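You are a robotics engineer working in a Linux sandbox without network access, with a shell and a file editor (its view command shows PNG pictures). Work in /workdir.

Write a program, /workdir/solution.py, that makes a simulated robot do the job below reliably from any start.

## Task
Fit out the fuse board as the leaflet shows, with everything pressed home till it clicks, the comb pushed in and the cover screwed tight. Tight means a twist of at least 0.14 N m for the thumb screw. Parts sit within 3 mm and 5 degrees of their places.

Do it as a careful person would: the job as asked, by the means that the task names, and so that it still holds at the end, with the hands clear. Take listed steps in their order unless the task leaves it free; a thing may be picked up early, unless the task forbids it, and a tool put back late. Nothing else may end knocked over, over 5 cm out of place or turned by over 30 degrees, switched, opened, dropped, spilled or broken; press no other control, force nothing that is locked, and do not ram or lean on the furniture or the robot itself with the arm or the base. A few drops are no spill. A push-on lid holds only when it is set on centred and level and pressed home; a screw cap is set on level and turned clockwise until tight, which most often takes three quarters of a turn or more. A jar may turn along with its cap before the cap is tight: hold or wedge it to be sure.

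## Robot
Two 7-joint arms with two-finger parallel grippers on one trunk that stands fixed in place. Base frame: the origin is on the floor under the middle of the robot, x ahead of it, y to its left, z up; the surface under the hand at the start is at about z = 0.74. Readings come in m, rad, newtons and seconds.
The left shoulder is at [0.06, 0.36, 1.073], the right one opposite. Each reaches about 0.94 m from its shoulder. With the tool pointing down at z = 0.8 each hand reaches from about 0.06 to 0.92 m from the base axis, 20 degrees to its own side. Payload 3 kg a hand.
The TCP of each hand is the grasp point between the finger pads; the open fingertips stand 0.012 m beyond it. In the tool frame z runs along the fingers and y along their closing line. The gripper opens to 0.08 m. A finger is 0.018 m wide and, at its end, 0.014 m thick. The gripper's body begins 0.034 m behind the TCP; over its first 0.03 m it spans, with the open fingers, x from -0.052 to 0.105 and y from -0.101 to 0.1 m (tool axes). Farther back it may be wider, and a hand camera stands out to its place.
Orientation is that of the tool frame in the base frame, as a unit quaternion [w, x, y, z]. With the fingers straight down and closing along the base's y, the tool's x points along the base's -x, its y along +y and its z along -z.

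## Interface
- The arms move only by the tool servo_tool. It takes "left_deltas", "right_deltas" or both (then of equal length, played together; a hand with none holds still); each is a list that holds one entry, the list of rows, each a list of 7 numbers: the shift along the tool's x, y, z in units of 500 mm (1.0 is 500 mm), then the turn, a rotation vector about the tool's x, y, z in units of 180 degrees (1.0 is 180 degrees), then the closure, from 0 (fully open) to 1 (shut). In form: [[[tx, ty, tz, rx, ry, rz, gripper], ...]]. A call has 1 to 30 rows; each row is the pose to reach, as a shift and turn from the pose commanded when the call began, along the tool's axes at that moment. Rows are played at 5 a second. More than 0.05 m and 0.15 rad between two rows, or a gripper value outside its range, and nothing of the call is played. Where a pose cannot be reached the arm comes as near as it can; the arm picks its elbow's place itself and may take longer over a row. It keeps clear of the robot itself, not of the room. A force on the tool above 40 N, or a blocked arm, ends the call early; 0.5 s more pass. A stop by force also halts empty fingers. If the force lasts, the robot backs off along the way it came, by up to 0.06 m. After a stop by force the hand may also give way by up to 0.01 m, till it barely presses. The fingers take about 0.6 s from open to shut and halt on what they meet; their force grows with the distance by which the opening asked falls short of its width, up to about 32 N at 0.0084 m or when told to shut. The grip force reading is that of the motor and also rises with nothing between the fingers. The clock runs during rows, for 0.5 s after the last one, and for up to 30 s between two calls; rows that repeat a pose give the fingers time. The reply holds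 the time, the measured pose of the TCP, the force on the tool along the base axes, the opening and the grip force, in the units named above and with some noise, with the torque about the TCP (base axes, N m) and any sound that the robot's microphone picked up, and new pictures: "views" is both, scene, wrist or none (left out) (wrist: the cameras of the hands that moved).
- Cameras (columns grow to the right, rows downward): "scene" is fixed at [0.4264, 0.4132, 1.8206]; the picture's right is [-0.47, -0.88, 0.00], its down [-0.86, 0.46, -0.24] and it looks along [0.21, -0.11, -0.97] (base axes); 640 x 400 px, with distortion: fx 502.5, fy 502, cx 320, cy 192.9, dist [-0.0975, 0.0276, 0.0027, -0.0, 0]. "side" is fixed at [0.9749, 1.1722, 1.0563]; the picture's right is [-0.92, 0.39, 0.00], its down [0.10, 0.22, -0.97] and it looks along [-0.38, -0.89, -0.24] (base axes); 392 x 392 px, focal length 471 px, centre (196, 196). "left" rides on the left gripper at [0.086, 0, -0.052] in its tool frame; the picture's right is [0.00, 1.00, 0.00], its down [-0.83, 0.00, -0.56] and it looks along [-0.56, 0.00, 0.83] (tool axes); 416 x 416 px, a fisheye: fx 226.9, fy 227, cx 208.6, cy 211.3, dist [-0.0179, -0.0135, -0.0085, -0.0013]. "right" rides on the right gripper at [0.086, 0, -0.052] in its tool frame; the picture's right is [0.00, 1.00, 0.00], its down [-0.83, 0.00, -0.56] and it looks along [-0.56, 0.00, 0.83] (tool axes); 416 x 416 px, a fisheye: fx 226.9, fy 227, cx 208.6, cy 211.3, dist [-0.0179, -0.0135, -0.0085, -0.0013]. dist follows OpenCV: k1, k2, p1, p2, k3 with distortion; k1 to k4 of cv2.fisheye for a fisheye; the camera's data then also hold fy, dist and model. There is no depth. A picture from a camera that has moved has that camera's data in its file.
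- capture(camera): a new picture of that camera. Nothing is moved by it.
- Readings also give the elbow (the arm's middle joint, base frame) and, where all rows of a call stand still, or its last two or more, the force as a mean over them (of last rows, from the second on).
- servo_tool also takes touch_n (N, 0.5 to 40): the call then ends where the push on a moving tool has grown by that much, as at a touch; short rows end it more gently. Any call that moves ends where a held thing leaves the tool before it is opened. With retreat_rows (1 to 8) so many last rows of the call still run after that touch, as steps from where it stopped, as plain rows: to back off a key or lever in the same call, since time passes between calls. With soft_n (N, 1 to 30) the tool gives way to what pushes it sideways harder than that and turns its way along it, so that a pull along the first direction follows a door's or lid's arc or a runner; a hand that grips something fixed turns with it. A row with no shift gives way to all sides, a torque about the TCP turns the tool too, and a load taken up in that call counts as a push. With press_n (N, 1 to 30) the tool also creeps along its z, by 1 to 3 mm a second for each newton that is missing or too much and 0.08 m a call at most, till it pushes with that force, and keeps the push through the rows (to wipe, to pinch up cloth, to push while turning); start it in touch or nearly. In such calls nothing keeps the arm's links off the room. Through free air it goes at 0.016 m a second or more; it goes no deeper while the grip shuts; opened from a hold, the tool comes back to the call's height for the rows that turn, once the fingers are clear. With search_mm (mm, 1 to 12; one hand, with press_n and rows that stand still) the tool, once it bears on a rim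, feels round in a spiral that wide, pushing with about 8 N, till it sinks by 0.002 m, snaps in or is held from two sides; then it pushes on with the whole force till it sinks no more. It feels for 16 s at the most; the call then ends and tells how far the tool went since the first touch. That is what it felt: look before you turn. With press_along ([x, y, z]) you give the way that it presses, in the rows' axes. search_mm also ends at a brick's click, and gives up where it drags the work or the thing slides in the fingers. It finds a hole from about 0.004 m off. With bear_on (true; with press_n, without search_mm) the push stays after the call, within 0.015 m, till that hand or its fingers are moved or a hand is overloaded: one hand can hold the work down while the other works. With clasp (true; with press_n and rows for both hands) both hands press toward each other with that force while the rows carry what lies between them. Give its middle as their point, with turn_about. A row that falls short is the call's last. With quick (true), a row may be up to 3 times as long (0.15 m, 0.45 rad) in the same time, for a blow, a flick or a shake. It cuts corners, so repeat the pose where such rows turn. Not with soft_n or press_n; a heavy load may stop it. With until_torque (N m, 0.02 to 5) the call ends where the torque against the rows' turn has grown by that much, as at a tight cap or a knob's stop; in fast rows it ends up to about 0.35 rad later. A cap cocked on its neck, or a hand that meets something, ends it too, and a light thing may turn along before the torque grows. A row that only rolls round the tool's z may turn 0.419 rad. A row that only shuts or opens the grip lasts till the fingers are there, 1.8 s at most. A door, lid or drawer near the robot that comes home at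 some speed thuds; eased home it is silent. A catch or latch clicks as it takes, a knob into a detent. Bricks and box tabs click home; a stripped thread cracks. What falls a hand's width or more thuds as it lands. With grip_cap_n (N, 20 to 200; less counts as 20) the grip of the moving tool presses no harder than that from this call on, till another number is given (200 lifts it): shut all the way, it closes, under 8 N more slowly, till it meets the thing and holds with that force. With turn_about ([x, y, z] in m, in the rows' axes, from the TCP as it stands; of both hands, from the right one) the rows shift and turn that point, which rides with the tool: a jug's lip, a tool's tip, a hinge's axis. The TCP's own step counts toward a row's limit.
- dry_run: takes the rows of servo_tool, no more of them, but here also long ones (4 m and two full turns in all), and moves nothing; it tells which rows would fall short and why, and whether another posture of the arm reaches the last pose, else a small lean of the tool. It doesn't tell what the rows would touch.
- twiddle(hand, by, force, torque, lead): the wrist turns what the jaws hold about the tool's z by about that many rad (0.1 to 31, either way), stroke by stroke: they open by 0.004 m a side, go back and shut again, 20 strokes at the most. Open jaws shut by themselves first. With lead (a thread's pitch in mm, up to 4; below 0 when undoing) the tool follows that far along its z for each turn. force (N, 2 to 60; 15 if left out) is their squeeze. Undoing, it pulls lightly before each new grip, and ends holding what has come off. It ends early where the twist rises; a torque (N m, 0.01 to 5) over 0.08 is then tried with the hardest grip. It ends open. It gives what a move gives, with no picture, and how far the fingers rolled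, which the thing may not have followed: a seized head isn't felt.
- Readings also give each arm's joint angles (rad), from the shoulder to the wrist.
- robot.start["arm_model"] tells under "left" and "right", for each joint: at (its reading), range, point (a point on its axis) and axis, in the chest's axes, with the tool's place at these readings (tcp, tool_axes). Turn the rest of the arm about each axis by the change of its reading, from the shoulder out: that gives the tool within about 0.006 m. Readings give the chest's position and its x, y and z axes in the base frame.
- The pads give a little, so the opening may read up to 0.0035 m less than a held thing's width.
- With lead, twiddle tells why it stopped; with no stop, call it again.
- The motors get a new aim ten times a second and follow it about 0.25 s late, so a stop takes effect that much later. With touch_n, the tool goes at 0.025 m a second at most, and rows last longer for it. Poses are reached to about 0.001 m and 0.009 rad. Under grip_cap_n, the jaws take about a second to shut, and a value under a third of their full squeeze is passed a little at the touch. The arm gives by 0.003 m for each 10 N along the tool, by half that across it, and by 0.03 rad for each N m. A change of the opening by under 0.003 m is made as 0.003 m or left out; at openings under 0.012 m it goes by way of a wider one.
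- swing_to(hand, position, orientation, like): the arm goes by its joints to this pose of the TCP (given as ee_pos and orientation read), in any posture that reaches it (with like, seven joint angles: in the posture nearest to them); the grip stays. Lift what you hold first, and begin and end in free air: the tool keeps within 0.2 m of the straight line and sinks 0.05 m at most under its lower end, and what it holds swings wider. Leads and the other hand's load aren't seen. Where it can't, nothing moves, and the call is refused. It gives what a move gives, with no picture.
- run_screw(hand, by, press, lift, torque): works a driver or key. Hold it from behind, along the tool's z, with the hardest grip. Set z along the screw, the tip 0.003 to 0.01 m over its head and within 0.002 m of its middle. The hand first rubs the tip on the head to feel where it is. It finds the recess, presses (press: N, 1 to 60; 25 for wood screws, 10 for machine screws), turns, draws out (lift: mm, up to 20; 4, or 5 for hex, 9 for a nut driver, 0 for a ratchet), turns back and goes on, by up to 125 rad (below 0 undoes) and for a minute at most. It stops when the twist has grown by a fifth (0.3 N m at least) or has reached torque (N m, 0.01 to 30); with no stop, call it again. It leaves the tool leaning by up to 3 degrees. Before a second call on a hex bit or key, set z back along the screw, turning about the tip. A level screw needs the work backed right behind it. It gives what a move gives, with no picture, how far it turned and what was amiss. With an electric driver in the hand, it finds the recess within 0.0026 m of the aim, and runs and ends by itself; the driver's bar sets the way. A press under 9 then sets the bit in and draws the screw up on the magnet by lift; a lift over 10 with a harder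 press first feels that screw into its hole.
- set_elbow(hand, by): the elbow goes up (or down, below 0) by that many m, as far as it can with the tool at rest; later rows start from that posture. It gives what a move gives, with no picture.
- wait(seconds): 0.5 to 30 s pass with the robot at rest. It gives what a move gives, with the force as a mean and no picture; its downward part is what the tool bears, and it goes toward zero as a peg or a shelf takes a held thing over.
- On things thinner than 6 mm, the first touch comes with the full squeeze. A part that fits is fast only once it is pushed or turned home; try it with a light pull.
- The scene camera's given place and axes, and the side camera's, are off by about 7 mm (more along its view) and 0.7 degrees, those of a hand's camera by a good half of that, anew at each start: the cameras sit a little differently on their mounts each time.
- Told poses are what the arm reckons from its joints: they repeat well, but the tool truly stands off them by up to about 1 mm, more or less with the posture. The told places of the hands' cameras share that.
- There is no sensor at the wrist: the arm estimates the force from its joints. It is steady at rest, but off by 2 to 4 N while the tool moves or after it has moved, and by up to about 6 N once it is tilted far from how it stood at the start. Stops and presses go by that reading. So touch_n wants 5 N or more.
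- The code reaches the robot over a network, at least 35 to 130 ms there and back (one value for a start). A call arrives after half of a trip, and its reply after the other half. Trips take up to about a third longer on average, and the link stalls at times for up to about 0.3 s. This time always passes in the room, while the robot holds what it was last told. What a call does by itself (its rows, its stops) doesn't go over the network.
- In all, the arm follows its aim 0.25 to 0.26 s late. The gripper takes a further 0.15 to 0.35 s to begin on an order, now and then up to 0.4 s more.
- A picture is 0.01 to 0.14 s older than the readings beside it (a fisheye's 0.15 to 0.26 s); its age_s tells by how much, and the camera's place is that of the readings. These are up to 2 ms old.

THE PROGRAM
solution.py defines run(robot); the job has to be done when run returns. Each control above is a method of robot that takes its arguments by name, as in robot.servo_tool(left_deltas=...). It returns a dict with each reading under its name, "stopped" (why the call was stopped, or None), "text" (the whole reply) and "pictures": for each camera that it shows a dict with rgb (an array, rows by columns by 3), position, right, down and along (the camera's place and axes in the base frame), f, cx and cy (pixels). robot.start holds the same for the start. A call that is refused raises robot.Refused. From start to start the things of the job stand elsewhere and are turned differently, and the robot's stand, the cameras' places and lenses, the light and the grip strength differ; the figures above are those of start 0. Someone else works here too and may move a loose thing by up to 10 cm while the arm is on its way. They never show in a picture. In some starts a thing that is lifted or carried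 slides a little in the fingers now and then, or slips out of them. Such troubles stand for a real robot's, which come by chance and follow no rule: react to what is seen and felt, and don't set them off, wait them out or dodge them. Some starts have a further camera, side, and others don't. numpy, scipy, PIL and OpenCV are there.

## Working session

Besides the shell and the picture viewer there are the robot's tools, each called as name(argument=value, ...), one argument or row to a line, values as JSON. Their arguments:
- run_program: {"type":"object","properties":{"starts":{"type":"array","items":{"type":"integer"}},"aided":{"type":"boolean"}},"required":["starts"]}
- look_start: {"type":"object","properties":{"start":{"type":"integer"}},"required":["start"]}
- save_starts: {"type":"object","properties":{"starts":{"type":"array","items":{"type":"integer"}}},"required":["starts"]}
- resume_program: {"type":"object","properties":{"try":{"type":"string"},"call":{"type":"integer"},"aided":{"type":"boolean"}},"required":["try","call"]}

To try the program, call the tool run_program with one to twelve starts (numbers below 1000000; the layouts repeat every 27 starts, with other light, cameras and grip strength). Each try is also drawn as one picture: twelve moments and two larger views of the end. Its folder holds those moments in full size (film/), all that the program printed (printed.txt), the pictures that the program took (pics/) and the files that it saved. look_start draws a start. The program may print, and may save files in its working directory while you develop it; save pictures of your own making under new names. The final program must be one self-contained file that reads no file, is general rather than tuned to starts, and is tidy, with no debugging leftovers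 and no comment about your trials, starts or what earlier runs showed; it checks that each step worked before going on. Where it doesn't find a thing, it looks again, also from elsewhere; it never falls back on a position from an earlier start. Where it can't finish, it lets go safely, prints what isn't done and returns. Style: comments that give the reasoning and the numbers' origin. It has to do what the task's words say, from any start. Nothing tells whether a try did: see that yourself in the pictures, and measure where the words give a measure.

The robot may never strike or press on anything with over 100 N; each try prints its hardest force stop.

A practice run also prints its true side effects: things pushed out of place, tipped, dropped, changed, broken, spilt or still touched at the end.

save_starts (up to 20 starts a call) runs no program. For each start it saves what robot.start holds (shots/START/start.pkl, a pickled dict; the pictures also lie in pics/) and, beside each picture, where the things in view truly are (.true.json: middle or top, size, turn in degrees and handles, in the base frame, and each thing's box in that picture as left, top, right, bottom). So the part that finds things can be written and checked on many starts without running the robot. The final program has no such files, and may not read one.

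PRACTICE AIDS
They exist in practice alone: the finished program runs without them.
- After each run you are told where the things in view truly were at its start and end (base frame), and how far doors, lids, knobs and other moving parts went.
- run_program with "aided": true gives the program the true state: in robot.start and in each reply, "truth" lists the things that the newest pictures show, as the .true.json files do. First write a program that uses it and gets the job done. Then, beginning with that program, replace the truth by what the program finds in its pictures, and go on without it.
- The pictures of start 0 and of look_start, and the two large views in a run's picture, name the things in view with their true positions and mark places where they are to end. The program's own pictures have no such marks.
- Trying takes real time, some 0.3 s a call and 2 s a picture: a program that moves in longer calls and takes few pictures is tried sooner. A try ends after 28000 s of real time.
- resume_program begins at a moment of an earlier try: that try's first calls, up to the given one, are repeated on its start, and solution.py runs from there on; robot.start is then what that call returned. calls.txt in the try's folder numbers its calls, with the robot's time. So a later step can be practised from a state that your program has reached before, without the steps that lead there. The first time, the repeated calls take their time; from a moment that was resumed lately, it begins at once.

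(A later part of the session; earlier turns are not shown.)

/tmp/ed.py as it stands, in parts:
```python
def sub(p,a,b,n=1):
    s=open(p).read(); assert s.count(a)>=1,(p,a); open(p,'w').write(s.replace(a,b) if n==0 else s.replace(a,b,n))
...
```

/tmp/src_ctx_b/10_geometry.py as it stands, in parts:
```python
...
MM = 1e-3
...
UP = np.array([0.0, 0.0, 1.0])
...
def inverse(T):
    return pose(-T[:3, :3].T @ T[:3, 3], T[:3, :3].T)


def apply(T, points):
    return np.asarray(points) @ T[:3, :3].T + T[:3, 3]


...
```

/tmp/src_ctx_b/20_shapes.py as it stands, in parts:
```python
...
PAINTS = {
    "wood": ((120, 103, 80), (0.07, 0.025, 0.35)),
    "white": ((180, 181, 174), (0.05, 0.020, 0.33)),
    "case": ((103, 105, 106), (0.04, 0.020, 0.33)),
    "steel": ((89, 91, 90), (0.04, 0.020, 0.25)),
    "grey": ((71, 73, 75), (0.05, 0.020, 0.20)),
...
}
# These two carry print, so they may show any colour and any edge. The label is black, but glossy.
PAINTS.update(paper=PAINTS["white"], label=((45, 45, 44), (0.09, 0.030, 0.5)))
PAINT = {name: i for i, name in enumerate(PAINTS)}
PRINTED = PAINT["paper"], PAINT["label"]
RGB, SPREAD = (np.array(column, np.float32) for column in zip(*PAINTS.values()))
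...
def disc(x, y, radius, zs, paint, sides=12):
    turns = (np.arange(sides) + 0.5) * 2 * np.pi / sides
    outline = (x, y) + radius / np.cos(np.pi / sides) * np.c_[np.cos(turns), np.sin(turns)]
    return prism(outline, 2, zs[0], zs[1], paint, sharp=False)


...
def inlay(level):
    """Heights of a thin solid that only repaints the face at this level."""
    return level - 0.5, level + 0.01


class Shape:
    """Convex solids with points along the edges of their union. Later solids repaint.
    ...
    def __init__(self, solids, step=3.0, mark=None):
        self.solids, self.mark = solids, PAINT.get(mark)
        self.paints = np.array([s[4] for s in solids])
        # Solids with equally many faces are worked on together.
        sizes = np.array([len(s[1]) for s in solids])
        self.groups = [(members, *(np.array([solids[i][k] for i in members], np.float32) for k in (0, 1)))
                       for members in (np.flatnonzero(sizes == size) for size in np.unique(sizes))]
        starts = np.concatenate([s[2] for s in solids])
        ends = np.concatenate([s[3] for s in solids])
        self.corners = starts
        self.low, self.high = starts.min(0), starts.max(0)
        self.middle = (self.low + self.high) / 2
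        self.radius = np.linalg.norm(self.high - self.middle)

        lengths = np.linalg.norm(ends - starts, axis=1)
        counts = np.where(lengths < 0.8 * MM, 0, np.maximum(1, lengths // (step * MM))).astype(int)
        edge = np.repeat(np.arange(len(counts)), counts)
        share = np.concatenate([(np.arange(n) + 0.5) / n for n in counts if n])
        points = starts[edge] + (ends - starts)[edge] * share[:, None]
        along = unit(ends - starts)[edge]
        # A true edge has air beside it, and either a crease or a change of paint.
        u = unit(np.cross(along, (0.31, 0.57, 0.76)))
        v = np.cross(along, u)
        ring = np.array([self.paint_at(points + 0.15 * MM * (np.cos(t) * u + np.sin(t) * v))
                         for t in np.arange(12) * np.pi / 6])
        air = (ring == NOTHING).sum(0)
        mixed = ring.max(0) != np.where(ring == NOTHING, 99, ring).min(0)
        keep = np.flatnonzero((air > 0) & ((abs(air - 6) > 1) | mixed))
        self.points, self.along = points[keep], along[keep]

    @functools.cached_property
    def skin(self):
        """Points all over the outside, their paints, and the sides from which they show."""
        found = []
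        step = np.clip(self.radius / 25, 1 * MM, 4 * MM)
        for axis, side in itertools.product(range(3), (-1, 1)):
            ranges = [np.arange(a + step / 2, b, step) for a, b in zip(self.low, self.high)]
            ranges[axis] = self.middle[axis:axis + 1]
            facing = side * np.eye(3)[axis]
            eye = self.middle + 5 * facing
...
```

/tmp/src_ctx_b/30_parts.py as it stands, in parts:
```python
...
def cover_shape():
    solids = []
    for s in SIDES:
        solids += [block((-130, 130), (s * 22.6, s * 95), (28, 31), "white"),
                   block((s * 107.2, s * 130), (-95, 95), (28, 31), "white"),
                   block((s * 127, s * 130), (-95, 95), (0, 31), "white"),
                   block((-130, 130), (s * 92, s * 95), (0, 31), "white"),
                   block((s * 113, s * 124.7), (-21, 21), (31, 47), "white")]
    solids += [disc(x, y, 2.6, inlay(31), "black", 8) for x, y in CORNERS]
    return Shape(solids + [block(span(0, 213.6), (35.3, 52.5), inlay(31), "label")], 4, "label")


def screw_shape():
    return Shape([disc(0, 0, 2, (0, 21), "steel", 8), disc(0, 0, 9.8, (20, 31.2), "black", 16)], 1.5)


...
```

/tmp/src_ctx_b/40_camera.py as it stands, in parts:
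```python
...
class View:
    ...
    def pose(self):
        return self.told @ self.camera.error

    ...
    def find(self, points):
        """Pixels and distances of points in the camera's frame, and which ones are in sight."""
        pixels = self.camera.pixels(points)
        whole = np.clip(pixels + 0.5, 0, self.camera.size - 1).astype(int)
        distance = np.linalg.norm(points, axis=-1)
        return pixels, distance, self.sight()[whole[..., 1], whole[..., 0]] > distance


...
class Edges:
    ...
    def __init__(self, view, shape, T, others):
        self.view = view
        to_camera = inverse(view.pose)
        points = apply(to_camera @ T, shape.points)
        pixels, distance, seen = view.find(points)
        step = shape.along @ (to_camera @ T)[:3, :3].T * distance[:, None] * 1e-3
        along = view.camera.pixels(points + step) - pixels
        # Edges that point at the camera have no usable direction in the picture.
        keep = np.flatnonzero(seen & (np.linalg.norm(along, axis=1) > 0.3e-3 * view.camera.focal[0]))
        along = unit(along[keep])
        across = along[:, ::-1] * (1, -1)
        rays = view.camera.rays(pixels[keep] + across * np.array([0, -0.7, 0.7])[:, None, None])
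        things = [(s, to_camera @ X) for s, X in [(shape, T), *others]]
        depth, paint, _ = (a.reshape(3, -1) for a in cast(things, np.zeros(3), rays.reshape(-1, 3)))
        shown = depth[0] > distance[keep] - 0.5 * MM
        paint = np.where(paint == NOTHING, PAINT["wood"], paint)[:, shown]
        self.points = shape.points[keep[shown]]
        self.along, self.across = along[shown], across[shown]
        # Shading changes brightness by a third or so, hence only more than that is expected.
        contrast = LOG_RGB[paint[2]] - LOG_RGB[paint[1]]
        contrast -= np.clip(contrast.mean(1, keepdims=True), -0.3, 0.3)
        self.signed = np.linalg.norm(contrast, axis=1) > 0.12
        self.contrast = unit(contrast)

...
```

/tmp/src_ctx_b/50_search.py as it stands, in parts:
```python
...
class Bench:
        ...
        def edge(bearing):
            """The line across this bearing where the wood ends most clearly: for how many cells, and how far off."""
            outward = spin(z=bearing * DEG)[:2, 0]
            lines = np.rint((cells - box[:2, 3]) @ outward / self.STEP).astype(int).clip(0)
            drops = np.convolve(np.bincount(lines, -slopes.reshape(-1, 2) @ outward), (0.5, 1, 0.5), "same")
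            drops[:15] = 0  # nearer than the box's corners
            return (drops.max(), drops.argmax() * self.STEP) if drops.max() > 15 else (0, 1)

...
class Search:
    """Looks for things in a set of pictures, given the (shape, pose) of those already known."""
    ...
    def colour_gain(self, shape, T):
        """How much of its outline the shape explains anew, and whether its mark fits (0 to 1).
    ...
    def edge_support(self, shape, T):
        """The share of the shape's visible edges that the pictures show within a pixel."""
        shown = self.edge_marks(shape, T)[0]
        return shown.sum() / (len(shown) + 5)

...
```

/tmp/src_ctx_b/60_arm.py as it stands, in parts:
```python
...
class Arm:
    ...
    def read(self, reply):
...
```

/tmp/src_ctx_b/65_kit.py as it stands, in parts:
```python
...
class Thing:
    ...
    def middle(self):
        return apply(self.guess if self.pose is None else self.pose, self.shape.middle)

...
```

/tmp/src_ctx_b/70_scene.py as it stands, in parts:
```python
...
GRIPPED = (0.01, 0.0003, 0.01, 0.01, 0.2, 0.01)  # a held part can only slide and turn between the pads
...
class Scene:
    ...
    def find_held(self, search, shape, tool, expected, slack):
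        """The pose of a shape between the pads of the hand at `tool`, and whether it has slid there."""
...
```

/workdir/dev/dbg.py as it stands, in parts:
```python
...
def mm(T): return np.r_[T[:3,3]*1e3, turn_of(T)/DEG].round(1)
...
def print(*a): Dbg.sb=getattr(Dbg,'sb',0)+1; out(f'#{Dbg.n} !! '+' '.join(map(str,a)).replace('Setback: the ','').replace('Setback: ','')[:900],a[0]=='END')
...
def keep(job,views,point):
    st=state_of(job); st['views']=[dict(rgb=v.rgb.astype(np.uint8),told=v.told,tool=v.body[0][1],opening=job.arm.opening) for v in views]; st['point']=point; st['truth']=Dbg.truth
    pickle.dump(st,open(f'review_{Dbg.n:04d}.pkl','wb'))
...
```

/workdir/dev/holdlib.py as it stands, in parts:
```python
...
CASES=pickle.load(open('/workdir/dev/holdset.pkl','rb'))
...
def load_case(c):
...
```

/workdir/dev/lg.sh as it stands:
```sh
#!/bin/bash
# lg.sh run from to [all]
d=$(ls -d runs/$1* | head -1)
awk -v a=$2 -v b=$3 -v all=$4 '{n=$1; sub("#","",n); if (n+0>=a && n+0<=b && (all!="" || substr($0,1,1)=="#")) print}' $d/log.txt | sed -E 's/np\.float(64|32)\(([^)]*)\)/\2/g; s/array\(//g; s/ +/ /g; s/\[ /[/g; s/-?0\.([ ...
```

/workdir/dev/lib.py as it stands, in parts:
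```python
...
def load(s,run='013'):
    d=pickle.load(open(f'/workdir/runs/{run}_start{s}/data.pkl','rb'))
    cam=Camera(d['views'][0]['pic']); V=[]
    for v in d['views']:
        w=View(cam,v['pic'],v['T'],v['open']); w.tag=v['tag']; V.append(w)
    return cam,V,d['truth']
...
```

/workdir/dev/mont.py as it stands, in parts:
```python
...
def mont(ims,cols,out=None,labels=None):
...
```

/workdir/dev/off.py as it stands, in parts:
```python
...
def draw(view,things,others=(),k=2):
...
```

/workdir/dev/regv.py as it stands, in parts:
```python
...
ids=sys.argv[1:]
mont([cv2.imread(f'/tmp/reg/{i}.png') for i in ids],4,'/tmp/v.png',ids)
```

```bash
cd /workdir; ls runs/030_start28 | grep -v -E "^fit_|^state_|^review_"; cat runs/030_start28/printed.txt | cut -c1-1500 | tail -20; for s in 28 31 34; do echo == $s; grep -E "twidd" runs/030_start$s/log.txt | cut -c1-200 | sed 's/by=25 torque=0.2 lead=0.7//; s/stopped: the twist at the wrist//' | head -18; done
```

```text
calls.txt
film
film.png
log.txt
pics
printed.txt
solution.py
#489 !! END [] real 1858 setbacks 0
== 28
   402 twidd l t805  p[820.8 260.2 825. ] f[-0.   0.4  1.9] o30.9 j[ 0.5 -0.6 -3.4] ['fingers rolled: 17.104', 'strokes: 6']
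   403 twidd l t865  p[819.9 258.4 823.2] f[-0.4 -0.1  1.2] o30.9 j[ 0.5 -0.6 -3.4] ['fingers rolled: 15.708', 'strokes: 6']
   404 twidd l t908  p[819.9 257.6 823.1] f[0.  1.3 2.4] o30.7 j[ 0.2 -0.2 -1.3] ['fingers rolled: 4.992', 'strokes: 5', ' rose to the torque as
   405 twidd l t922  p[819.7 257.9 823.1] f[ 0.5 -0.5  2.7] o30.9 j[ 0.3 -0.3 -1.6] ['fingers rolled: 0.384', 'strokes: 2', ' rose to the torque
   427 twidd l t1029  p[535.9 202.7 823. ] f[ 0.7 -0.1  1.9] o29.9 j[ 0.8 -0.8 -3.4] ['fingers rolled: 17.628', 'strokes: 7']
   428 twidd l t1090  p[535.  202.6 821.2] f[0.4 0.6 1.5] o30.9 j[ 0.9 -0.8 -3.4] ['fingers rolled: 15.708', 'strokes: 6']
   429 twidd l t1131  p[534.9 202.8 820.6] f[ 0.5 -0.6  0.6] o30.7 j[ 0.3 -0.3 -0.8] ['fingers rolled: 4.102', 'strokes: 5', ' rose to the torqu
   430 twidd l t1160  p[534.9 202.8 820.8] f[ 0.9 -1.2  0.6] o29.9 j[ 0.4 -0.3 -0.9] ['fingers rolled: 3.037', 'strokes: 4', ' rose to the torqu
   431 twidd l t1175  p[535.2 202.8 820.9] f[ 0.  -1.   1.6] o30.9 j[ 0.5 -0.4 -1.6] ['fingers rolled: 0.628', 'strokes: 2', ' rose to the torqu
   456 twidd l t1286  p[652.2  88.7 824.4] f[ 0.9 -1.5  1.1] o31.2 j[ 0.8 -0.8 -3.4] ['fingers rolled: 17.628', 'strokes: 7']
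   457 twidd l t1346  p[651.4  88.4 822.4] f[-0.3 -1.1  3.7] o31.2 j[ 0.8 -0.8 -3.4] ['fingers rolled: 15.708', 'strokes: 6']
   458 twidd l t1388  p[651.3  87.9 822.8] f[ 2.  -0.3  2.1] o30.4 j[ 0.3 -0.3 -1.1] ['fingers rolled: 4.538', 'strokes: 5', ' rose to the torqu
   459 twidd l t1403  p[651.8  88.5 823. ] f[ 0.8 -1.2  2.4] o30.9 j[ 0.5 -0.5 -1.8] ['fingers rolled: 0.75', 'strokes: 2', ' rose to the torque
   484 twidd l t1527  p[696.4 375.8 824.4] f[ 0.8 -0.5  2.6] o30.9 j[ 0.7 -0.6 -3.4] ['fingers rolled: 17.104', 'strokes: 6']
   485 twidd l t1587  p[695.7 375.3 822.7] f[1.4 0.6 1.5] o30.9 j[ 0.7 -0.7 -3.4] ['fingers rolled: 15.708', 'strokes: 6']
   486 twidd l t1629  p[695.2 375.  822.5] f[1.3 0.3 0.8] o30.7 j[ 0.3 -0.3 -1.3] ['fingers rolled: 4.992', 'strokes: 5', ' rose to the torque a
   487 twidd l t1643  p[695.3 375.3 822.6] f[2.1 1.  0.7] o29.9 j[ 0.4 -0.4 -2. ] ['fingers rolled: 0.663', 'strokes: 2', ' rose to the torque a
== 31
   439 twidd l t882  p[829.6 263.7 824.3] f[-0.9 -0.1 -0.2] o30.7 j[ 0.5 -0.5 -3.3] ['fingers rolled: 16.93', 'strokes: 6']
   440 twidd l t944  p[829.9 263.8 823.5] f[-0.7 -0.1 -0.1] o30.0 j[ 0.5 -0.5 -3.3] ['fingers rolled: 15.708', 'strokes: 6']
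   441 twidd l t980  p[829.7 263.3 823.5] f[ 0.7 -0.6 -0.6] o31.1 j[ 0.2 -0.2 -1.4] ['fingers rolled: 5.184', 'strokes: 4', ' rose to the torque
   442 twidd l t993  p[829.4 262.8 823.5] f[ 0.1  0.3 -0.1] o31.1 j[ 0.2 -0.2 -1.5] ['fingers rolled: 0.035', 'strokes: 2', ' rose to the torque
   467 twidd l t1097  p[544.2 217.2 825. ] f[-0.6  0.9 -0.1] o30.0 j[ 0.8 -0.7 -3.5] ['fingers rolled: 17.628', 'strokes: 7']
   468 twidd l t1158  p[544.  217.6 822.9] f[-0.7 -0.1  0.2] o31.1 j[ 0.9 -0.8 -3.5] ['fingers rolled: 15.708', 'strokes: 6']
   469 twidd l t1201  p[543.8 217.3 822.4] f[0.8 0.2 0.5] o30.7 j[ 0.4 -0.3 -1.2] ['fingers rolled: 4.084', 'strokes: 5', ' rose to the torque a
   470 twidd l t1214  p[543.9 217.4 822.4] f[-0.1 -0.2  0. ] o30.0 j[ 0.5 -0.4 -1.5] ['fingers rolled: 0.367', 'strokes: 2', ' rose to the torqu
   492 twidd l t1318  p[659.2  97.8 824.3] f[0.  0.7 0.1] o31.1 j[ 0.8 -0.8 -3.4] ['fingers rolled: 17.628', 'strokes: 7']
   493 twidd l t1379  p[659.   98.1 822.3] f[ 0.3 -0.3  0.8] o31.1 j[ 0.8 -0.8 -3.4] ['fingers rolled: 15.708', 'strokes: 6']
   494 twidd l t1414  p[658.8  97.7 822.3] f[0.5 0.9 0.2] o31.1 j[ 0.3 -0.3 -1. ] ['fingers rolled: 4.538', 'strokes: 4', ' rose to the torque a
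   495 twidd l t1457  p[659.2  98.7 823.4] f[ 0.4 -0.6  0.8] o31.1 j[ 0.3 -0.3 -1.1] ['fingers rolled: 6.144', 'strokes: 5', ' rose to the torqu
   496 twidd l t1472  p[659.1  98.4 823.4] f[-0.2 -0.4  0.6] o31.1 j[ 0.5 -0.5 -1.8] ['fingers rolled: 0.733', 'strokes: 2', ' rose to the torqu
   519 twidd l t1576  p[711.8 381.2 826.4] f[-0.2  0.2  0.2] o31.1 j[ 0.7 -0.7 -3.4] ['fingers rolled: 17.104', 'strokes: 6']
   520 twidd l t1637  p[711.9 381.1 825.9] f[ 0.1 -0.1  1.1] o31.1 j[ 0.7 -0.7 -3.4] ['fingers rolled: 15.708', 'strokes: 6']
   521 twidd l t1681  p[712.1 380.6 824.7] f[0.8 0.7 1.6] o30.7 j[ 0.3 -0.3 -1.5] ['fingers rolled: 4.992', 'strokes: 5', ' rose to the torque a
   522 twidd l t1694  p[711.7 380.4 824.8] f[ 0.7 -0.1  1.1] o31.1 j[ 0.4 -0.4 -1.9] ['fingers rolled: 0.401', 'strokes: 2', ' rose to the torqu
== 34
   429 twidd l t835  p[830.9 269.8 824.3] f[ 0.6  0.3 -1.6] o31.1 j[ 0.5 -0.5 -3.3] ['fingers rolled: 16.93', 'strokes: 6']
   430 twidd l t895  p[830.8 270.  822.7] f[ 1.3  1.  -0.7] o30.9 j[ 0.5 -0.5 -3.3] ['fingers rolled: 15.708', 'strokes: 6']
   431 twidd l t937  p[830.9 269.7 822.5] f[ 1.3 -1.8 -0.1] o30.8 j[ 0.2 -0.2 -1.4] ['fingers rolled: 4.992', 'strokes: 5', ' rose to the torque
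   432 twidd l t949  p[831.  270.  822.5] f[ 0.6 -1.1 -1.8] o30.9 j[ 0.2 -0.2 -1.4] ['fingers rolled: 0.035', 'strokes: 2', ' rose to the torque
   454 twidd l t1055  p[543.8 237.5 823.7] f[ 2.8  0.4 -2.4] o31.1 j[ 0.8 -0.7 -3.6] ['fingers rolled: 17.628', 'strokes: 7']
   455 twidd l t1115  p[543.3 237.4 821.5] f[1.6 0.5 0.3] o30.9 j[ 0.8 -0.7 -3.4] ['fingers rolled: 15.533', 'strokes: 6']
   456 twidd l t1149  p[543.1 237.  821. ] f[1.4 0.7 0. ] o31.1 j[ 0.3 -0.3 -1. ] ['fingers rolled: 4.538', 'strokes: 4', ' rose to the torque a
   457 twidd l t1162  p[543.  237.2 821.1] f[ 2.   1.4 -3. ] o31.1 j[ 0.4 -0.3 -1.2] ['fingers rolled: 0.017', 'strokes: 2', ' rose to the torqu
   482 twidd l t1276  p[651.9 112.5 824. ] f[ 2.2  0.8 -2.2] o31.1 j[ 0.8 -0.8 -3.3] ['fingers rolled: 17.453', 'strokes: 7']
   483 twidd l t1336  p[650.8 112.4 821.6] f[ 1.5 -0.4 -3. ] o31.1 j[ 0.8 -0.8 -3.3] ['fingers rolled: 15.708', 'strokes: 6']
   484 twidd l t1370  p[650.9 112.6 820.8] f[ 0.7  2.  -0.8] o31.1 j[ 0.4 -0.4 -1.2] ['fingers rolled: 4.538', 'strokes: 4', ' rose to the torqu
   485 twidd l t1383  p[650.9 112.7 820.9] f[ 1.6  0.8 -0.9] o31.1 j[ 0.4 -0.4 -1.5] ['fingers rolled: 0.297', 'strokes: 2', ' rose to the torqu
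   509 twidd l t1485  p[718.6 392.2 824.6] f[ 1.9  0.6 -1.1] o31.1 j[ 0.6 -0.6 -3.5] ['fingers rolled: 17.104', 'strokes: 6']
   510 twidd l t1545  p[718.2 392.3 823.2] f[ 1.6  1.3 -1.3] o31.1 j[ 0.6 -0.6 -3.3] ['fingers rolled: 15.533', 'strokes: 6']
   511 twidd l t1587  p[718.  391.4 821.9] f[ 1.   0.5 -0.6] o30.8 j[ 0.3 -0.3 -1.7] ['fingers rolled: 4.992', 'strokes: 5', ' rose to the torqu
   512 twidd l t1600  p[717.8 391.5 822. ] f[ 2.2 -0.1 -0.8] o31.1 j[ 0.4 -0.4 -1.9] ['fingers rolled: 0.017', 'strokes: 2', ' rose to the torqu
```

```bash
cd /workdir; cat /tmp/ed.py; grep -l crack runs/*/log.txt | head; ls dev; python3 - <<'E'
import pickle
C=pickle.load(open('/workdir/dev/holdset.pkl','rb')); print(len(C)); print(C[-1]); 
import collections; print(collections.Counter(c['name'].split()[0] for c in C))
E
grep -l holdset dev/*.py /tmp/*.py
```

```text
def sub(p,a,b,n=1):
    s=open(p).read(); assert s.count(a)>=1,(p,a); open(p,'w').write(s.replace(a,b) if n==0 else s.replace(a,b,n))
def between(p,a,b,new):
    s=open(p).read(); i=s.index(a); j=len(s) if b is None else s.index(b,i); open(p,'w').write(s[:i]+new+s[j:])
ba0.py
base0.py
cal0.npy
cam.py
dbg.py
e1.py
e2.py
e3.py
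e4.py
e5.py
e6.py
e7.py
ev.sh
f1.py
f2.py
f3.py
fitlib.py
fits.pkl
fits.py
h1.py
h2.py
h3.py
h4.py
h5.py
hand1.py
hand2.py
holdlib.py
holdset.pkl
holdset.py
hs.py
leaf.py
leaf2.py
lg.sh
lib.py
m1.py
m2.py
m3.py
m4.py
m5.py
m6.py
map.py
mc.py
mk.py
mont.py
o1.py
o2.py
off.py
p1.py
r5.sh
reg.py
regv.py
rv.py
s1.py
s2.py
show.py
slips.py
t1.py
t10.py
t11.py
t2.py
t3.py
t4.py
t5.py
t6.py
t7.py
t8.py
t9.py
tab.py
713
{'id': '029_25:466', 'pic': '/workdir/runs/029_start25/pics/515_left.png', 'state': '/workdir/runs/029_start25/state_13.pkl', 'name': 'cover', 'grasp': array([[ 1.75885207e-05, -9.99999718e-01, -7.51324394e-04,
         1.18800000e-01],
       [-9.98904542e-01,  1.75885207e-05, -4.67943931e-02,
         0.00000000e+00],
       [ 4.67943931e-02,  7.51324394e-04, -9.98904260e-01,
         4.80000000e-02],
       [ 0.00000000e+00,  0.00000000e+00,  0.00000000e+00,
         1.00000000e+00]]), 'opening': 11.8, 'k': 4, 'grip': 452, 'slid': False, 'edges': 0.58, 'moved': [-0.4, -0.0, -0.4, -0.1, 0.1, -0.1]}
Counter({'grey': 80, 'blanking': 56, 'earth': 55, 'left': 55, 'thumb': 55, 'neutral': 52, 'right': 46, 'red': 45, 'main': 41, 'residual': 41, 'yellow': 40, 'cover': 40, 'blue': 38, 'comb': 36, 'green': 33})
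dev/holdlib.py
dev/holdset.py
```

```bash
cd /workdir; cat dev/holdset.py; cat dev/reg.py | head -50
```

```text
# collects the in-hand pictures of earlier runs
exec(open('/workdir/dev/off.py').read())
import os
cases=[]
for d in sorted(glob.glob('/workdir/runs/02[3-9]_*')+glob.glob('/workdir/runs/03*_*')):
    if not os.path.exists(d+'/log.txt'): continue
    L=open(d+'/log.txt').read().split('\n'); state=grasp=None; k=0
    caps=[int(x.split()[0]) for x in open(d+'/calls.txt') if 'capture' in x]
    pics=sorted(glob.glob(d+'/pics/*_left.png'),key=lambda x:int(x.split('/')[-1].split('_')[0]))[1:]
    if len(caps)!=len(pics): print('skip',d,len(caps),len(pics)); continue
    pics=dict(zip(caps,pics))
    for i,l in enumerate(L):
        if m:=re.match(r'#\d+ STATE (\d+)',l): state=f'{d}/state_{m[1]}.pkl'
        if m:=re.match(r'#\d+ (plan|take back).*hold=\([^,]*, array\(\[([^\]]*)\]',l):
            v=np.array([float(x) for x in m[2].split(',')]); plan_=pose(v[:3]*MM,v[3:]*DEG)
        if " right " not in l and (m:=re.match(r'#(\d+) gripped.* opening=(\S+)',l)): grasp=plan_; opening=float(m[2]); k=0; grip=int(m[1])
        if m:=re.match(r'#(\d+) hold (.*) merit=(\S+) edges=(\S+) drift=(\S+) moved=\[(.*)\]',l):
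            f=pics.get(int(m[1]),'')
            if not os.path.exists(f): f=(glob.glob(f'{d}/fit_{int(m[1]):04d}_*.jpg')+[''])[0]
            if f:
                cases.append(dict(id=d.split('/')[-1].replace('_start','_')+':'+m[1],pic=f,state=state or d+'/state_1.pkl',name=m[2],grasp=grasp,opening=opening,k=k,grip=grip,slid='has slid' in L[i+1],edges=float(m[4]),moved=[float(x) for x in m[6].split()]))
            k+=1
cases=[c for c in cases if os.path.exists(c['state'])]
pickle.dump(cases,open('/workdir/dev/holdset.pkl','wb'))
print(len(cases),collections.Counter(c['name'].split()[-1] if c['name'].split()[-1].isalpha() else c['name'].split()[-2] for c in cases))
# regression of seek on saved reviews: reg.py half [filter]
exec(open('/workdir/dev/off.py').read())
import os
fs=[]
for d in sorted(glob.glob('/workdir/runs/02[4-9]_*')+glob.glob('/workdir/runs/03*_*')):
    if not os.path.exists(d+'/log.txt'): continue
    L=open(d+'/log.txt').read().split('\n'); seen=collections.Counter()
    for i,l in enumerate(L):
        m=re.match(r'#(\d+) seek (.*) found=(.*)',l)
        if not m or not os.path.exists(f:=f'{d}/review_{int(m[1]):04d}.pkl'): continue
        seen[m[2]]+=1
        if seen[m[2]]>2: continue
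        try: old=max(eval(m[3]),key=lambda x:x[0])
        except Exception: continue
        fs.append((f,m[2],old))
if len(sys.argv)>2: fs=[x for x in fs if re.search(sys.argv[2],x[0]+' '+x[1])]
os.makedirs('/tmp/reg',exist_ok=True)
for f,name,(om,ov) in fs[int(sys.argv[1])::2]:
    try: job,V,st=job_from(f)
    except Exception as e: print(f,'ERR',e); continue
    thing=[p for p in (job.box,*job.parts) if p.name==name][0]
    if np.ndim(thing.guess)!=2 and thing.pose is None: continue
    job.look_round=lambda point:V; res={}; seek=job.seek
    def spy(search,t,point):
        r=seek(search,t,point); res[t.name]=r+(search,); return r
    job.seek=spy; t0=time.time(); job.review(st['point'])
    if name not in res: continue
    m,T,search=res[name]; O=pose(np.array(ov[:3])*MM,np.array(ov[3:])*DEG)
    d=np.linalg.norm(apply(T,thing.shape.middle)-apply(O,thing.shape.middle))*1e3
    if isinstance(thing,Screw): a=np.arccos(np.clip(T[:3,2]@O[:3,2],-1,1))/DEG
    else: a=min(apart(T@tw,O)[1] for tw in getattr(thing,'twins',[np.eye(4)]))/DEG
    id=f.split('/')[-2].replace('_start','_')+':'+f[-7:-4]
    print('same' if d<3 and a<8 else 'DIFF',id,name.replace('blanking ','').replace('thumb ','')[:12],f'old {om:.2f} new {m:.2f} d{d:.0f} a{a:.0f} t{time.time()-t0:.0f}',flush=True)
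    ims=[]
    for L in (Search(V).nearest(thing.shape,T) or Search(V).layers)[:2]:
        v=L.view; k=min(3,0.075/thing.shape.radius*1.2); n=int(416*k)
        im=draw(v,[(thing.shape,T)],job.solids(thing),k); c=n-(v.camera.pixels(apply(inverse(v.pose)@T,thing.shape.middle[None]))[0]*k).astype(int).clip(100,n-100)
        ims.append(im[c[1]-100:c[1]+100,c[0]-100:c[0]+100])
    mont(ims,2,f'/tmp/reg/{id}.png')
```

```bash
cd /workdir; python3 - <<'E'
exec(open('/tmp/ed.py').read())
p='src/20_shapes.py'
sub(p,"""        self.radius = np.linalg.norm(self.high - self.middle)

""","""        self.radius = np.linalg.norm(self.high - self.middle)
        self.step = step * MM
        self.rounds = [s for s in solids if len(s[2]) < 3 * len(s[1]) - 6 and np.ptp(s[2][:, 2]) > self.step]

""")
sub(p,"lengths // (step * MM)","lengths // self.step")
sub(p,"""    @functools.cached_property
    def skin(self):""",'''    def edges(self, eye):
        """Points on the edges, and their directions. Round solids add the flanks where they turn from the eye."""
        points = [self.points]
        for normals, offsets, starts, _, _ in self.rounds:
            facing = (normals @ eye > offsets)[:-2]
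            heights = np.arange(self.step / 2, np.ptp(starts[:, 2]), self.step)[:, None, None]
            points.append((starts[np.flatnonzero(facing != np.roll(facing, 1))] + heights * UP).reshape(-1, 3))
        points = np.concatenate(points)
        return points, np.r_[self.along, np.tile(UP, (len(points) - len(self.along), 1))]

    @functools.cached_property
    def skin(self):''')
sub(p,"""# These two carry print, so they may show any colour and any edge. The label is black, but glossy.
PAINTS.update(paper=PAINTS["white"], label=((45, 45, 44), (0.09, 0.030, 0.5)))""","""# These two may show any colour and any edge: print, or the glare on a black label or a knob's top.
PAINTS.update(paper=PAINTS["white"], gloss=((45, 45, 44), (0.09, 0.030, 0.5)))""")
sub(p,'PAINT["paper"], PAINT["label"]','PAINT["paper"], PAINT["gloss"]')
p='src/30_parts.py'
sub(p,'inlay(31), "label")], 4, "label")','inlay(31), "gloss")], 4, "gloss")')
sub(p,"""    return Shape([disc(0, 0, 2, (0, 21), "steel", 8), disc(0, 0, 9.8, (20, 31.2), "black", 16)], 1.5)""",
"""    return Shape([disc(0, 0, 2, (0, 16), "steel"), disc(0, 0, 5.6, (15, 21), "black"),
                  disc(0, 0, 9.8, (20, 31.2), "black", 16), disc(0, 0, 9.8, inlay(31.2), "gloss", 16)], 1.5)""")
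p='src/40_camera.py'
sub(p,"""        points = apply(to_camera @ T, shape.points)
        pixels, distance, seen = view.find(points)
        step = shape.along @""","""        own, along = shape.edges(apply(inverse(T), view.pose[:3, 3]))
        points = apply(to_camera @ T, own)
        pixels, distance, seen = view.find(points)
        step = along @""")
sub(p,"self.points = shape.points[keep[shown]]","self.points = own[keep[shown]]")
sub(p,"self.signed = np.linalg.norm(contrast, axis=1) > 0.12","""self.signed = (np.linalg.norm(contrast, axis=1) > 0.12) & (paint != PAINT["gloss"]).all(0)""")
p='dev/holdset.py'
sub(p,r"""r'#(\d+) hold (.*) merit=(\S+) edges=(\S+) drift=(\S+) moved=\[(.*)\]'""",r"""r'#(\d+) hold (.*) (?:merit|gain)=(\S+) edges=(\S+)( drift=\S+)? moved=\[(.*)\]'""")
E
grep -n '"label"' src/*; export OMP_NUM_THREADS=1 OPENBLAS_NUM_THREADS=1; cp dev/holdset.pkl /tmp/holdset_old.pkl; python dev/holdset.py
cat > /tmp/s1.py <<'E'
exec(open('/workdir/dev/holdlib.py').read())
C=[c for c in CASES if c['name'].startswith('thumb') and c['k']==0 and c['pic'].endswith('png')]
print(len(C)); ims=[]; labs=[]
for c in C[::max(1,len(C)//16)][:16]:
    job,part,view,tool,known=load_case(c); E0=tool@job.in_hand; shape=part.shape
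    search=Search([view],known); T,slid=job.find_held(search,shape,tool,E0,GRIPPED)
    print(c['id'],slid,mm(inverse(tool)@T@inverse(job.in_hand)),round(search.edge_support(shape,T),2),round(search.colour_gain(shape,T)[0],2))
    im=draw(view,[(shape,T)],known,4); p=416*4-(view.camera.pixels(apply(inverse(view.pose)@T,shape.middle[None]))[0]*4).astype(int)
    ims.append(im[p[1]-180:p[1]+180,p[0]-180:p[0]+180]); labs.append(c['id'])
mont(ims,4,'/tmp/v.png',labs)
E
python /tmp/s1.py
```

```text
skip /workdir/runs/025_start0 12 6
1167 Counter({'breaker': 334, 'screw': 207, 'bar': 143, 'plate': 139, 'switch': 114, 'cover': 92, 'plug': 86, 'comb': 52})
103
023_19:461 False [ 0.1 -0.1  1.7  0.1 -1.7 -0. ] 0.53 0.54
023_5:562 False [ 2.3  0.   0.3  0.2 -1.8 -0.1] 0.45 0.7
029_13:800 False [ 0.9  0.2 -0.3 -0.1  0.2  0.4] 0.51 0.46
029_16:634 False [-0.1 -0.1  0.  -0.1  0.1  0.4] 0.45 0.47
029_16:760 False [-0.2 -0.1  0.1 -0.   0.2  0.3] 0.49 0.41
030_27:456 False [ 0.3 -0.   0.4  0.1  0.1 -0. ] 0.21 -0.44
030_28:443 False [-0.4  0.1  0.1 -0.   0.6 -0. ] 0.51 0.66
030_30:448 False [-0.2  0.2 -0.2  0.2  1.2  0. ] 0.36 0.39
030_30:673 False [ 0.2 -0.1 -0.1  0.1  0.6  0.1] 0.63 0.49
030_30:745 False [ 0.4 -0.   0.4  0.2  0.3  0.2] 0.63 0.54
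030_30:817 False [ 0.3 -0.1  0.2  0.3  0.3  0.3] 0.65 0.5
030_30:890 False [ 1.1 -0.   0.5  0.3 -0.5  0.3] 0.6 0.49
030_30:962 False [ 0.2 -0.1  0.   0.   0.5  0.1] 0.66 0.56
030_32:406 False [ 0.1 -0.2  0.8  0.1 -3.1 -0. ] 0.47 0.78
030_32:608 False [ 0.3 -0.2 -0.1  0.   0.3  0.1] 0.67 0.72
030_32:682 False [ 0.5 -0.2  0.3  0.3  0.3  0.3] 0.64 0.75
```

View /tmp/v.png

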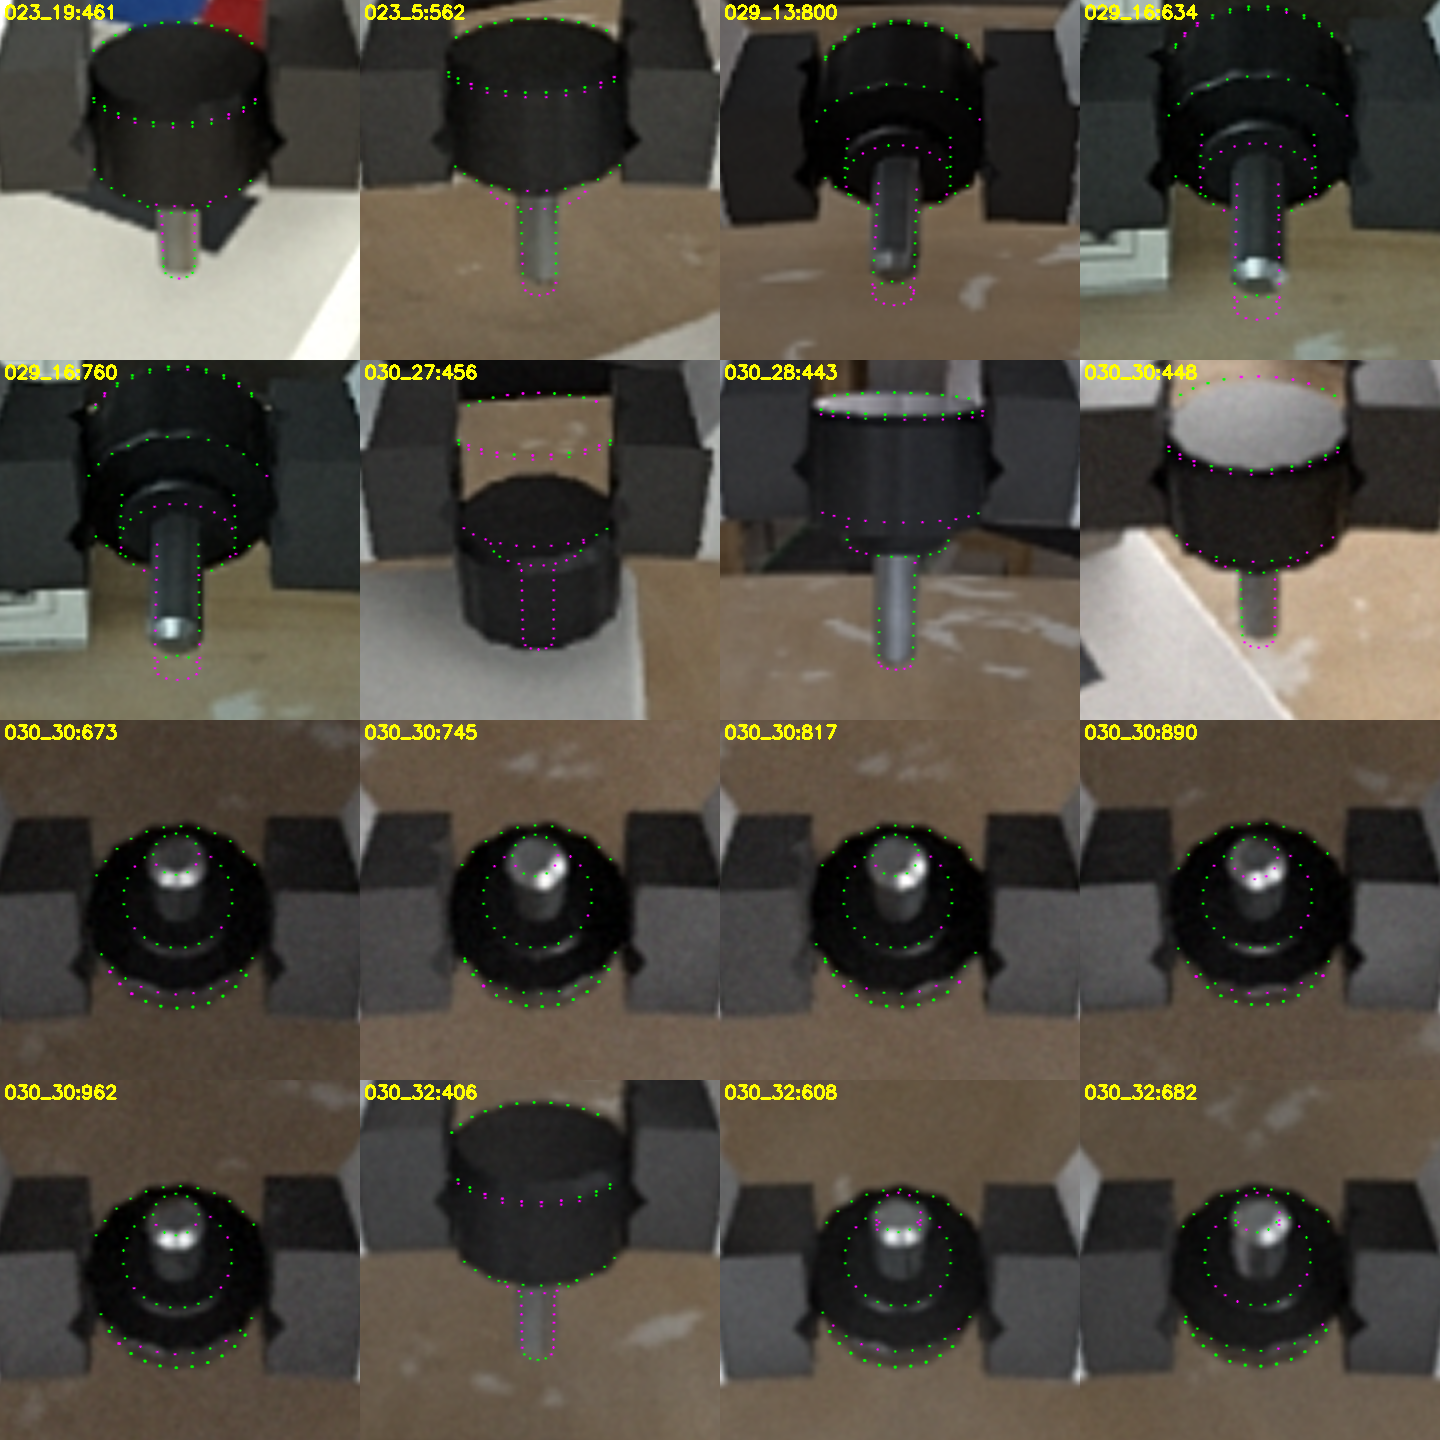

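```bash
cd /workdir; W=200 dev/lg.sh 030_start27 438 486 all | grep -v -e newest -e "twist j" | cut -c1-180
```

```text
 438 twidd l t1297 by=25 torque=0.2 lead=0.7 p[511.4 257.9 831. ] f[-1.9 -0.2 -1.3] o30.4 j[0.5 -0.4 -1.2] ['fingers rolled: 2.356', 'strokes: 4', 'stopped: the twist at the wrist 
 439 servo l t1298 p[511.4 258.6 850.4] f[-2.9 -0.7 -1.8] o30.4 j[0.6 -0.3 -1.2] 
#439 !! thumb screw 2 turns without getting tight
 440 servo l t1300 p[511.3 258.5 865.7] f[-1. 1.2 -1.3] o30.4 j[0.6 -0.2 -1.3] 
 441 servo l t1302 p[551. 279.3 900.9] f[-1.9 0.9 -3. ] o30.4 j[0.7 -0.2 -2.2] 
 443 servo l t1306 p[500 292.5 899.1] f[-1.4 -0.3 -0.9] o30.4 j[0.6 0 -0.9] 
 445 servo l t1309 p[481.6 240.8 899.9] f[-1.6 2.3 -1. ] o30.4 j[0.6 0 0.7] 
#446 review box m1.32
#446 seek thumb screw 2 found=[(1.12, [507.3, 257.7, 789.0, 6.0, 8.6, 105.7])]
#446 plan thumb screw 2 hold=(1.1, [-1. , 1.7, 29.1, 86. , 149. , -6.8]), 34, 0, None)
 447 servo l t1322 p[509.5 258.7 847.1] f[-0.7 1.1 -0.2] o33.4 j[0.6 -0.3 0.8] 
#448 measure thumb screw 2 m1.23 e0.57 [0 -0.2 0 -0.1 0.2 1.1]
 449 servo l t1324 touch_n=8 p[510.2 258.6 843.6] f[-0.7 -0.3 0.8] o33.4 j[0.6 -0.3 0.8] 
#450 measure thumb screw 2 m1.21 e0.57 [-0.2 0.1 0 0 -0.1 -0.5]
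 451 servo l t1326 touch_n=8 p[509.9 258.7 817.5] f[0.8 -0.1 -1. ] o33.4 j[0.5 -0.4 0.9] 
 452 servo l t1327 p[510.3 257.9 817.4] f[-0.3 -0.3 0.3] o18.9 j[0.5 -0.4 0.9] 
#452 gripped left opening=18.9 width=19.6 force=[0.7 -1.5 0.5]
 453 servo l t1328 p[500.5 235.3 864.6] f[-0.8 -0.7 -14.7] o18.9 j[0.6 -0.2 0.8] 
 454 servo l t1333 p[509.3 251.8 865.3] f[-1.5 -0.9 -12.3] o18.7 j[1. -0.3 -1.1] 
 455 servo l t1336 p[513.3 261.6 863.6] f[-3.9 1.9 -9.8] o18.1 j[1.1 -0.4 -2. ] 
#456 hold thumb screw 2 gain=0.84 e0.49 [9.1 0 6. 0 -0.4 0 ]
#456 !! thumb screw 2 has slid in the fingers
 457 servo l t1338 p[513.9 261.8 871.5] f[0 0.3 -13.9] o18.1 j[1.2 -0.4 -2. ] 
 458 servo l t1341 p[506.6 256.2 871.7] f[-0.7 1.3 -12.7] o18.1 j[1.2 -0.4 -2. ] 
#459 hold thumb screw 2 gain=0.77 e0.49 [0 0.1 0.7 0 -3.1 0 ]
#459 measure box m0.41 e0.17 [0.5 -3.3 0 0 0 -1.6]
#459 !! box is not where it was
 460 servo l t1345 p[686.8 289. 899.3] f[-3.6 0.4 -7.7] o17.8 j[0.8 -0.6 -1.9] 
#461 hold thumb screw 2 gain=0.69 e0.33 [0 0.3 0 -0.1 -0.1 0.1]
 462 servo l t1347 p[670.8 289.4 901.2] f[-1.3 3.4 -0.3] o0.0 j[0.8 -0.5 -1.5] ['heard: thud', 'row 5 : the held thing left the tool; the commanded pose is now the measured one']
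 463 servo l t1348 p[670.8 289.5 901.2] f[-0.5 1.6 -0.3] o0.0 j[0.8 -0.5 -1.5] 
#463 !! part has slipped out of the fingers
 464 servo l t1350 p[689. 288.1 900.4] f[-3.2 1.3 -1.7] o0.0 j[0.8 -0.6 -2. ] 
 466 servo l t1355 p[631.4 291.9 899.4] f[-0.1 1.7 -1.9] o0.0 j[0.6 -0.3 -0.5] 
 467 servo l t1356 p[629.6 292.2 899.6] f[-1.8 0.4 -0.9] o0.0 j[0.6 -0.3 -0.5] 
 469 servo l t1359 p[627.6 237.3 900.1] f[-1.2 3.2 -0.3] o0.0 j[0.3 -0.2 1.1] 
#470 seek thumb screw 2 found=[(1.11, [663.9, 278.5, 788.9, -4.2, -2.0, -179.3])]
#470 slide step=[-115. 10 0 0 0 0] room=-95.17
 471 servo l t1377 p[740.6 268.6 868. ] f[-2.1 0.6 -1.7] o55.9 j[0.6 -0.5 -0.8] 
 472 servo l t1380 p[809.1 288. 846.2] f[-3. 0.8 0 ] o55.9 j[0.7 -0.7 -2.1] 
#473 measure box m1.41 e0.61 [-0.6 -0.3 0 0 0 0 ]
 474 servo l t1383 touch_n=8 p[809.3 288.4 818.7] f[-1.1 0.8 1.1] o55.9 j[0.7 -0.7 -2.1] 
 475 servo l t1384 p[809.3 288.3 818.8] f[-1.3 0.5 1.7] o44.5 j[0.7 -0.7 -2.1] 
 476 servo l t1390 touch_n=20 p[695.4 298.9 818.9] f[6.4 0.8 -1.9] o44.5 j[0.8 -0.8 -1.9] 
 477 servo l t1392 p[695.4 298.9 818.9] f[0.4 0.7 -2.4] o56.5 j[0.8 -0.8 -1.9] 
 478 servo l t1393 p[693.9 298.8 846.8] f[-0.1 0.4 -0.3] o56.5 j[0.8 -0.7 -1.9] 
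 479 servo l t1398 p[610.4 244.8 869.6] f[-1.1 0 -1.2] o56.5 j[0.6 -0.4 -0.4] 
 481 servo l t1400 p[768.2 368.1 870.6] f[-2.1 0.8 -1.1] o56.5 j[0.5 -0.5 -0.7] 
#482 measure box m1.33 e0.58 [-0.2 -0.6 0 0 0 0.1]
 483 servo l t1404 p[550.6 290.7 846.2] f[0.2 0.9 -1.1] o28.5 j[0.9 -0.7 -1.8] 
#484 measure box m1.52 e0.64 [-0.4 0.4 0 0 0 -0.2]
#484 measure thumb screw 2 m1.41 e0.73 [0.3 -0.2 0 -0.2 -0.1 -4.2]
#484 confirm thumb screw 2 offset=[1.8 0.2 -0.8 -1.2 -2.6 17.7]
 485 servo l t1406 touch_n=8 p[552.1 290.9 824. ] f[-0.1 0.5 -0.8] o28.5 j[0.9 -0.8 -1.8] 
 486 twidd l t1424 by=25 torque=0.2 lead=0.7 p[552.8 290.4 824.4] f[-0.5 2.1 -1.5] o31.0 j[0.9 -0.8 -2.1] ['fingers rolled: 1.169', 'strokes: 2', 'stopped: the twist at the wrist r
```

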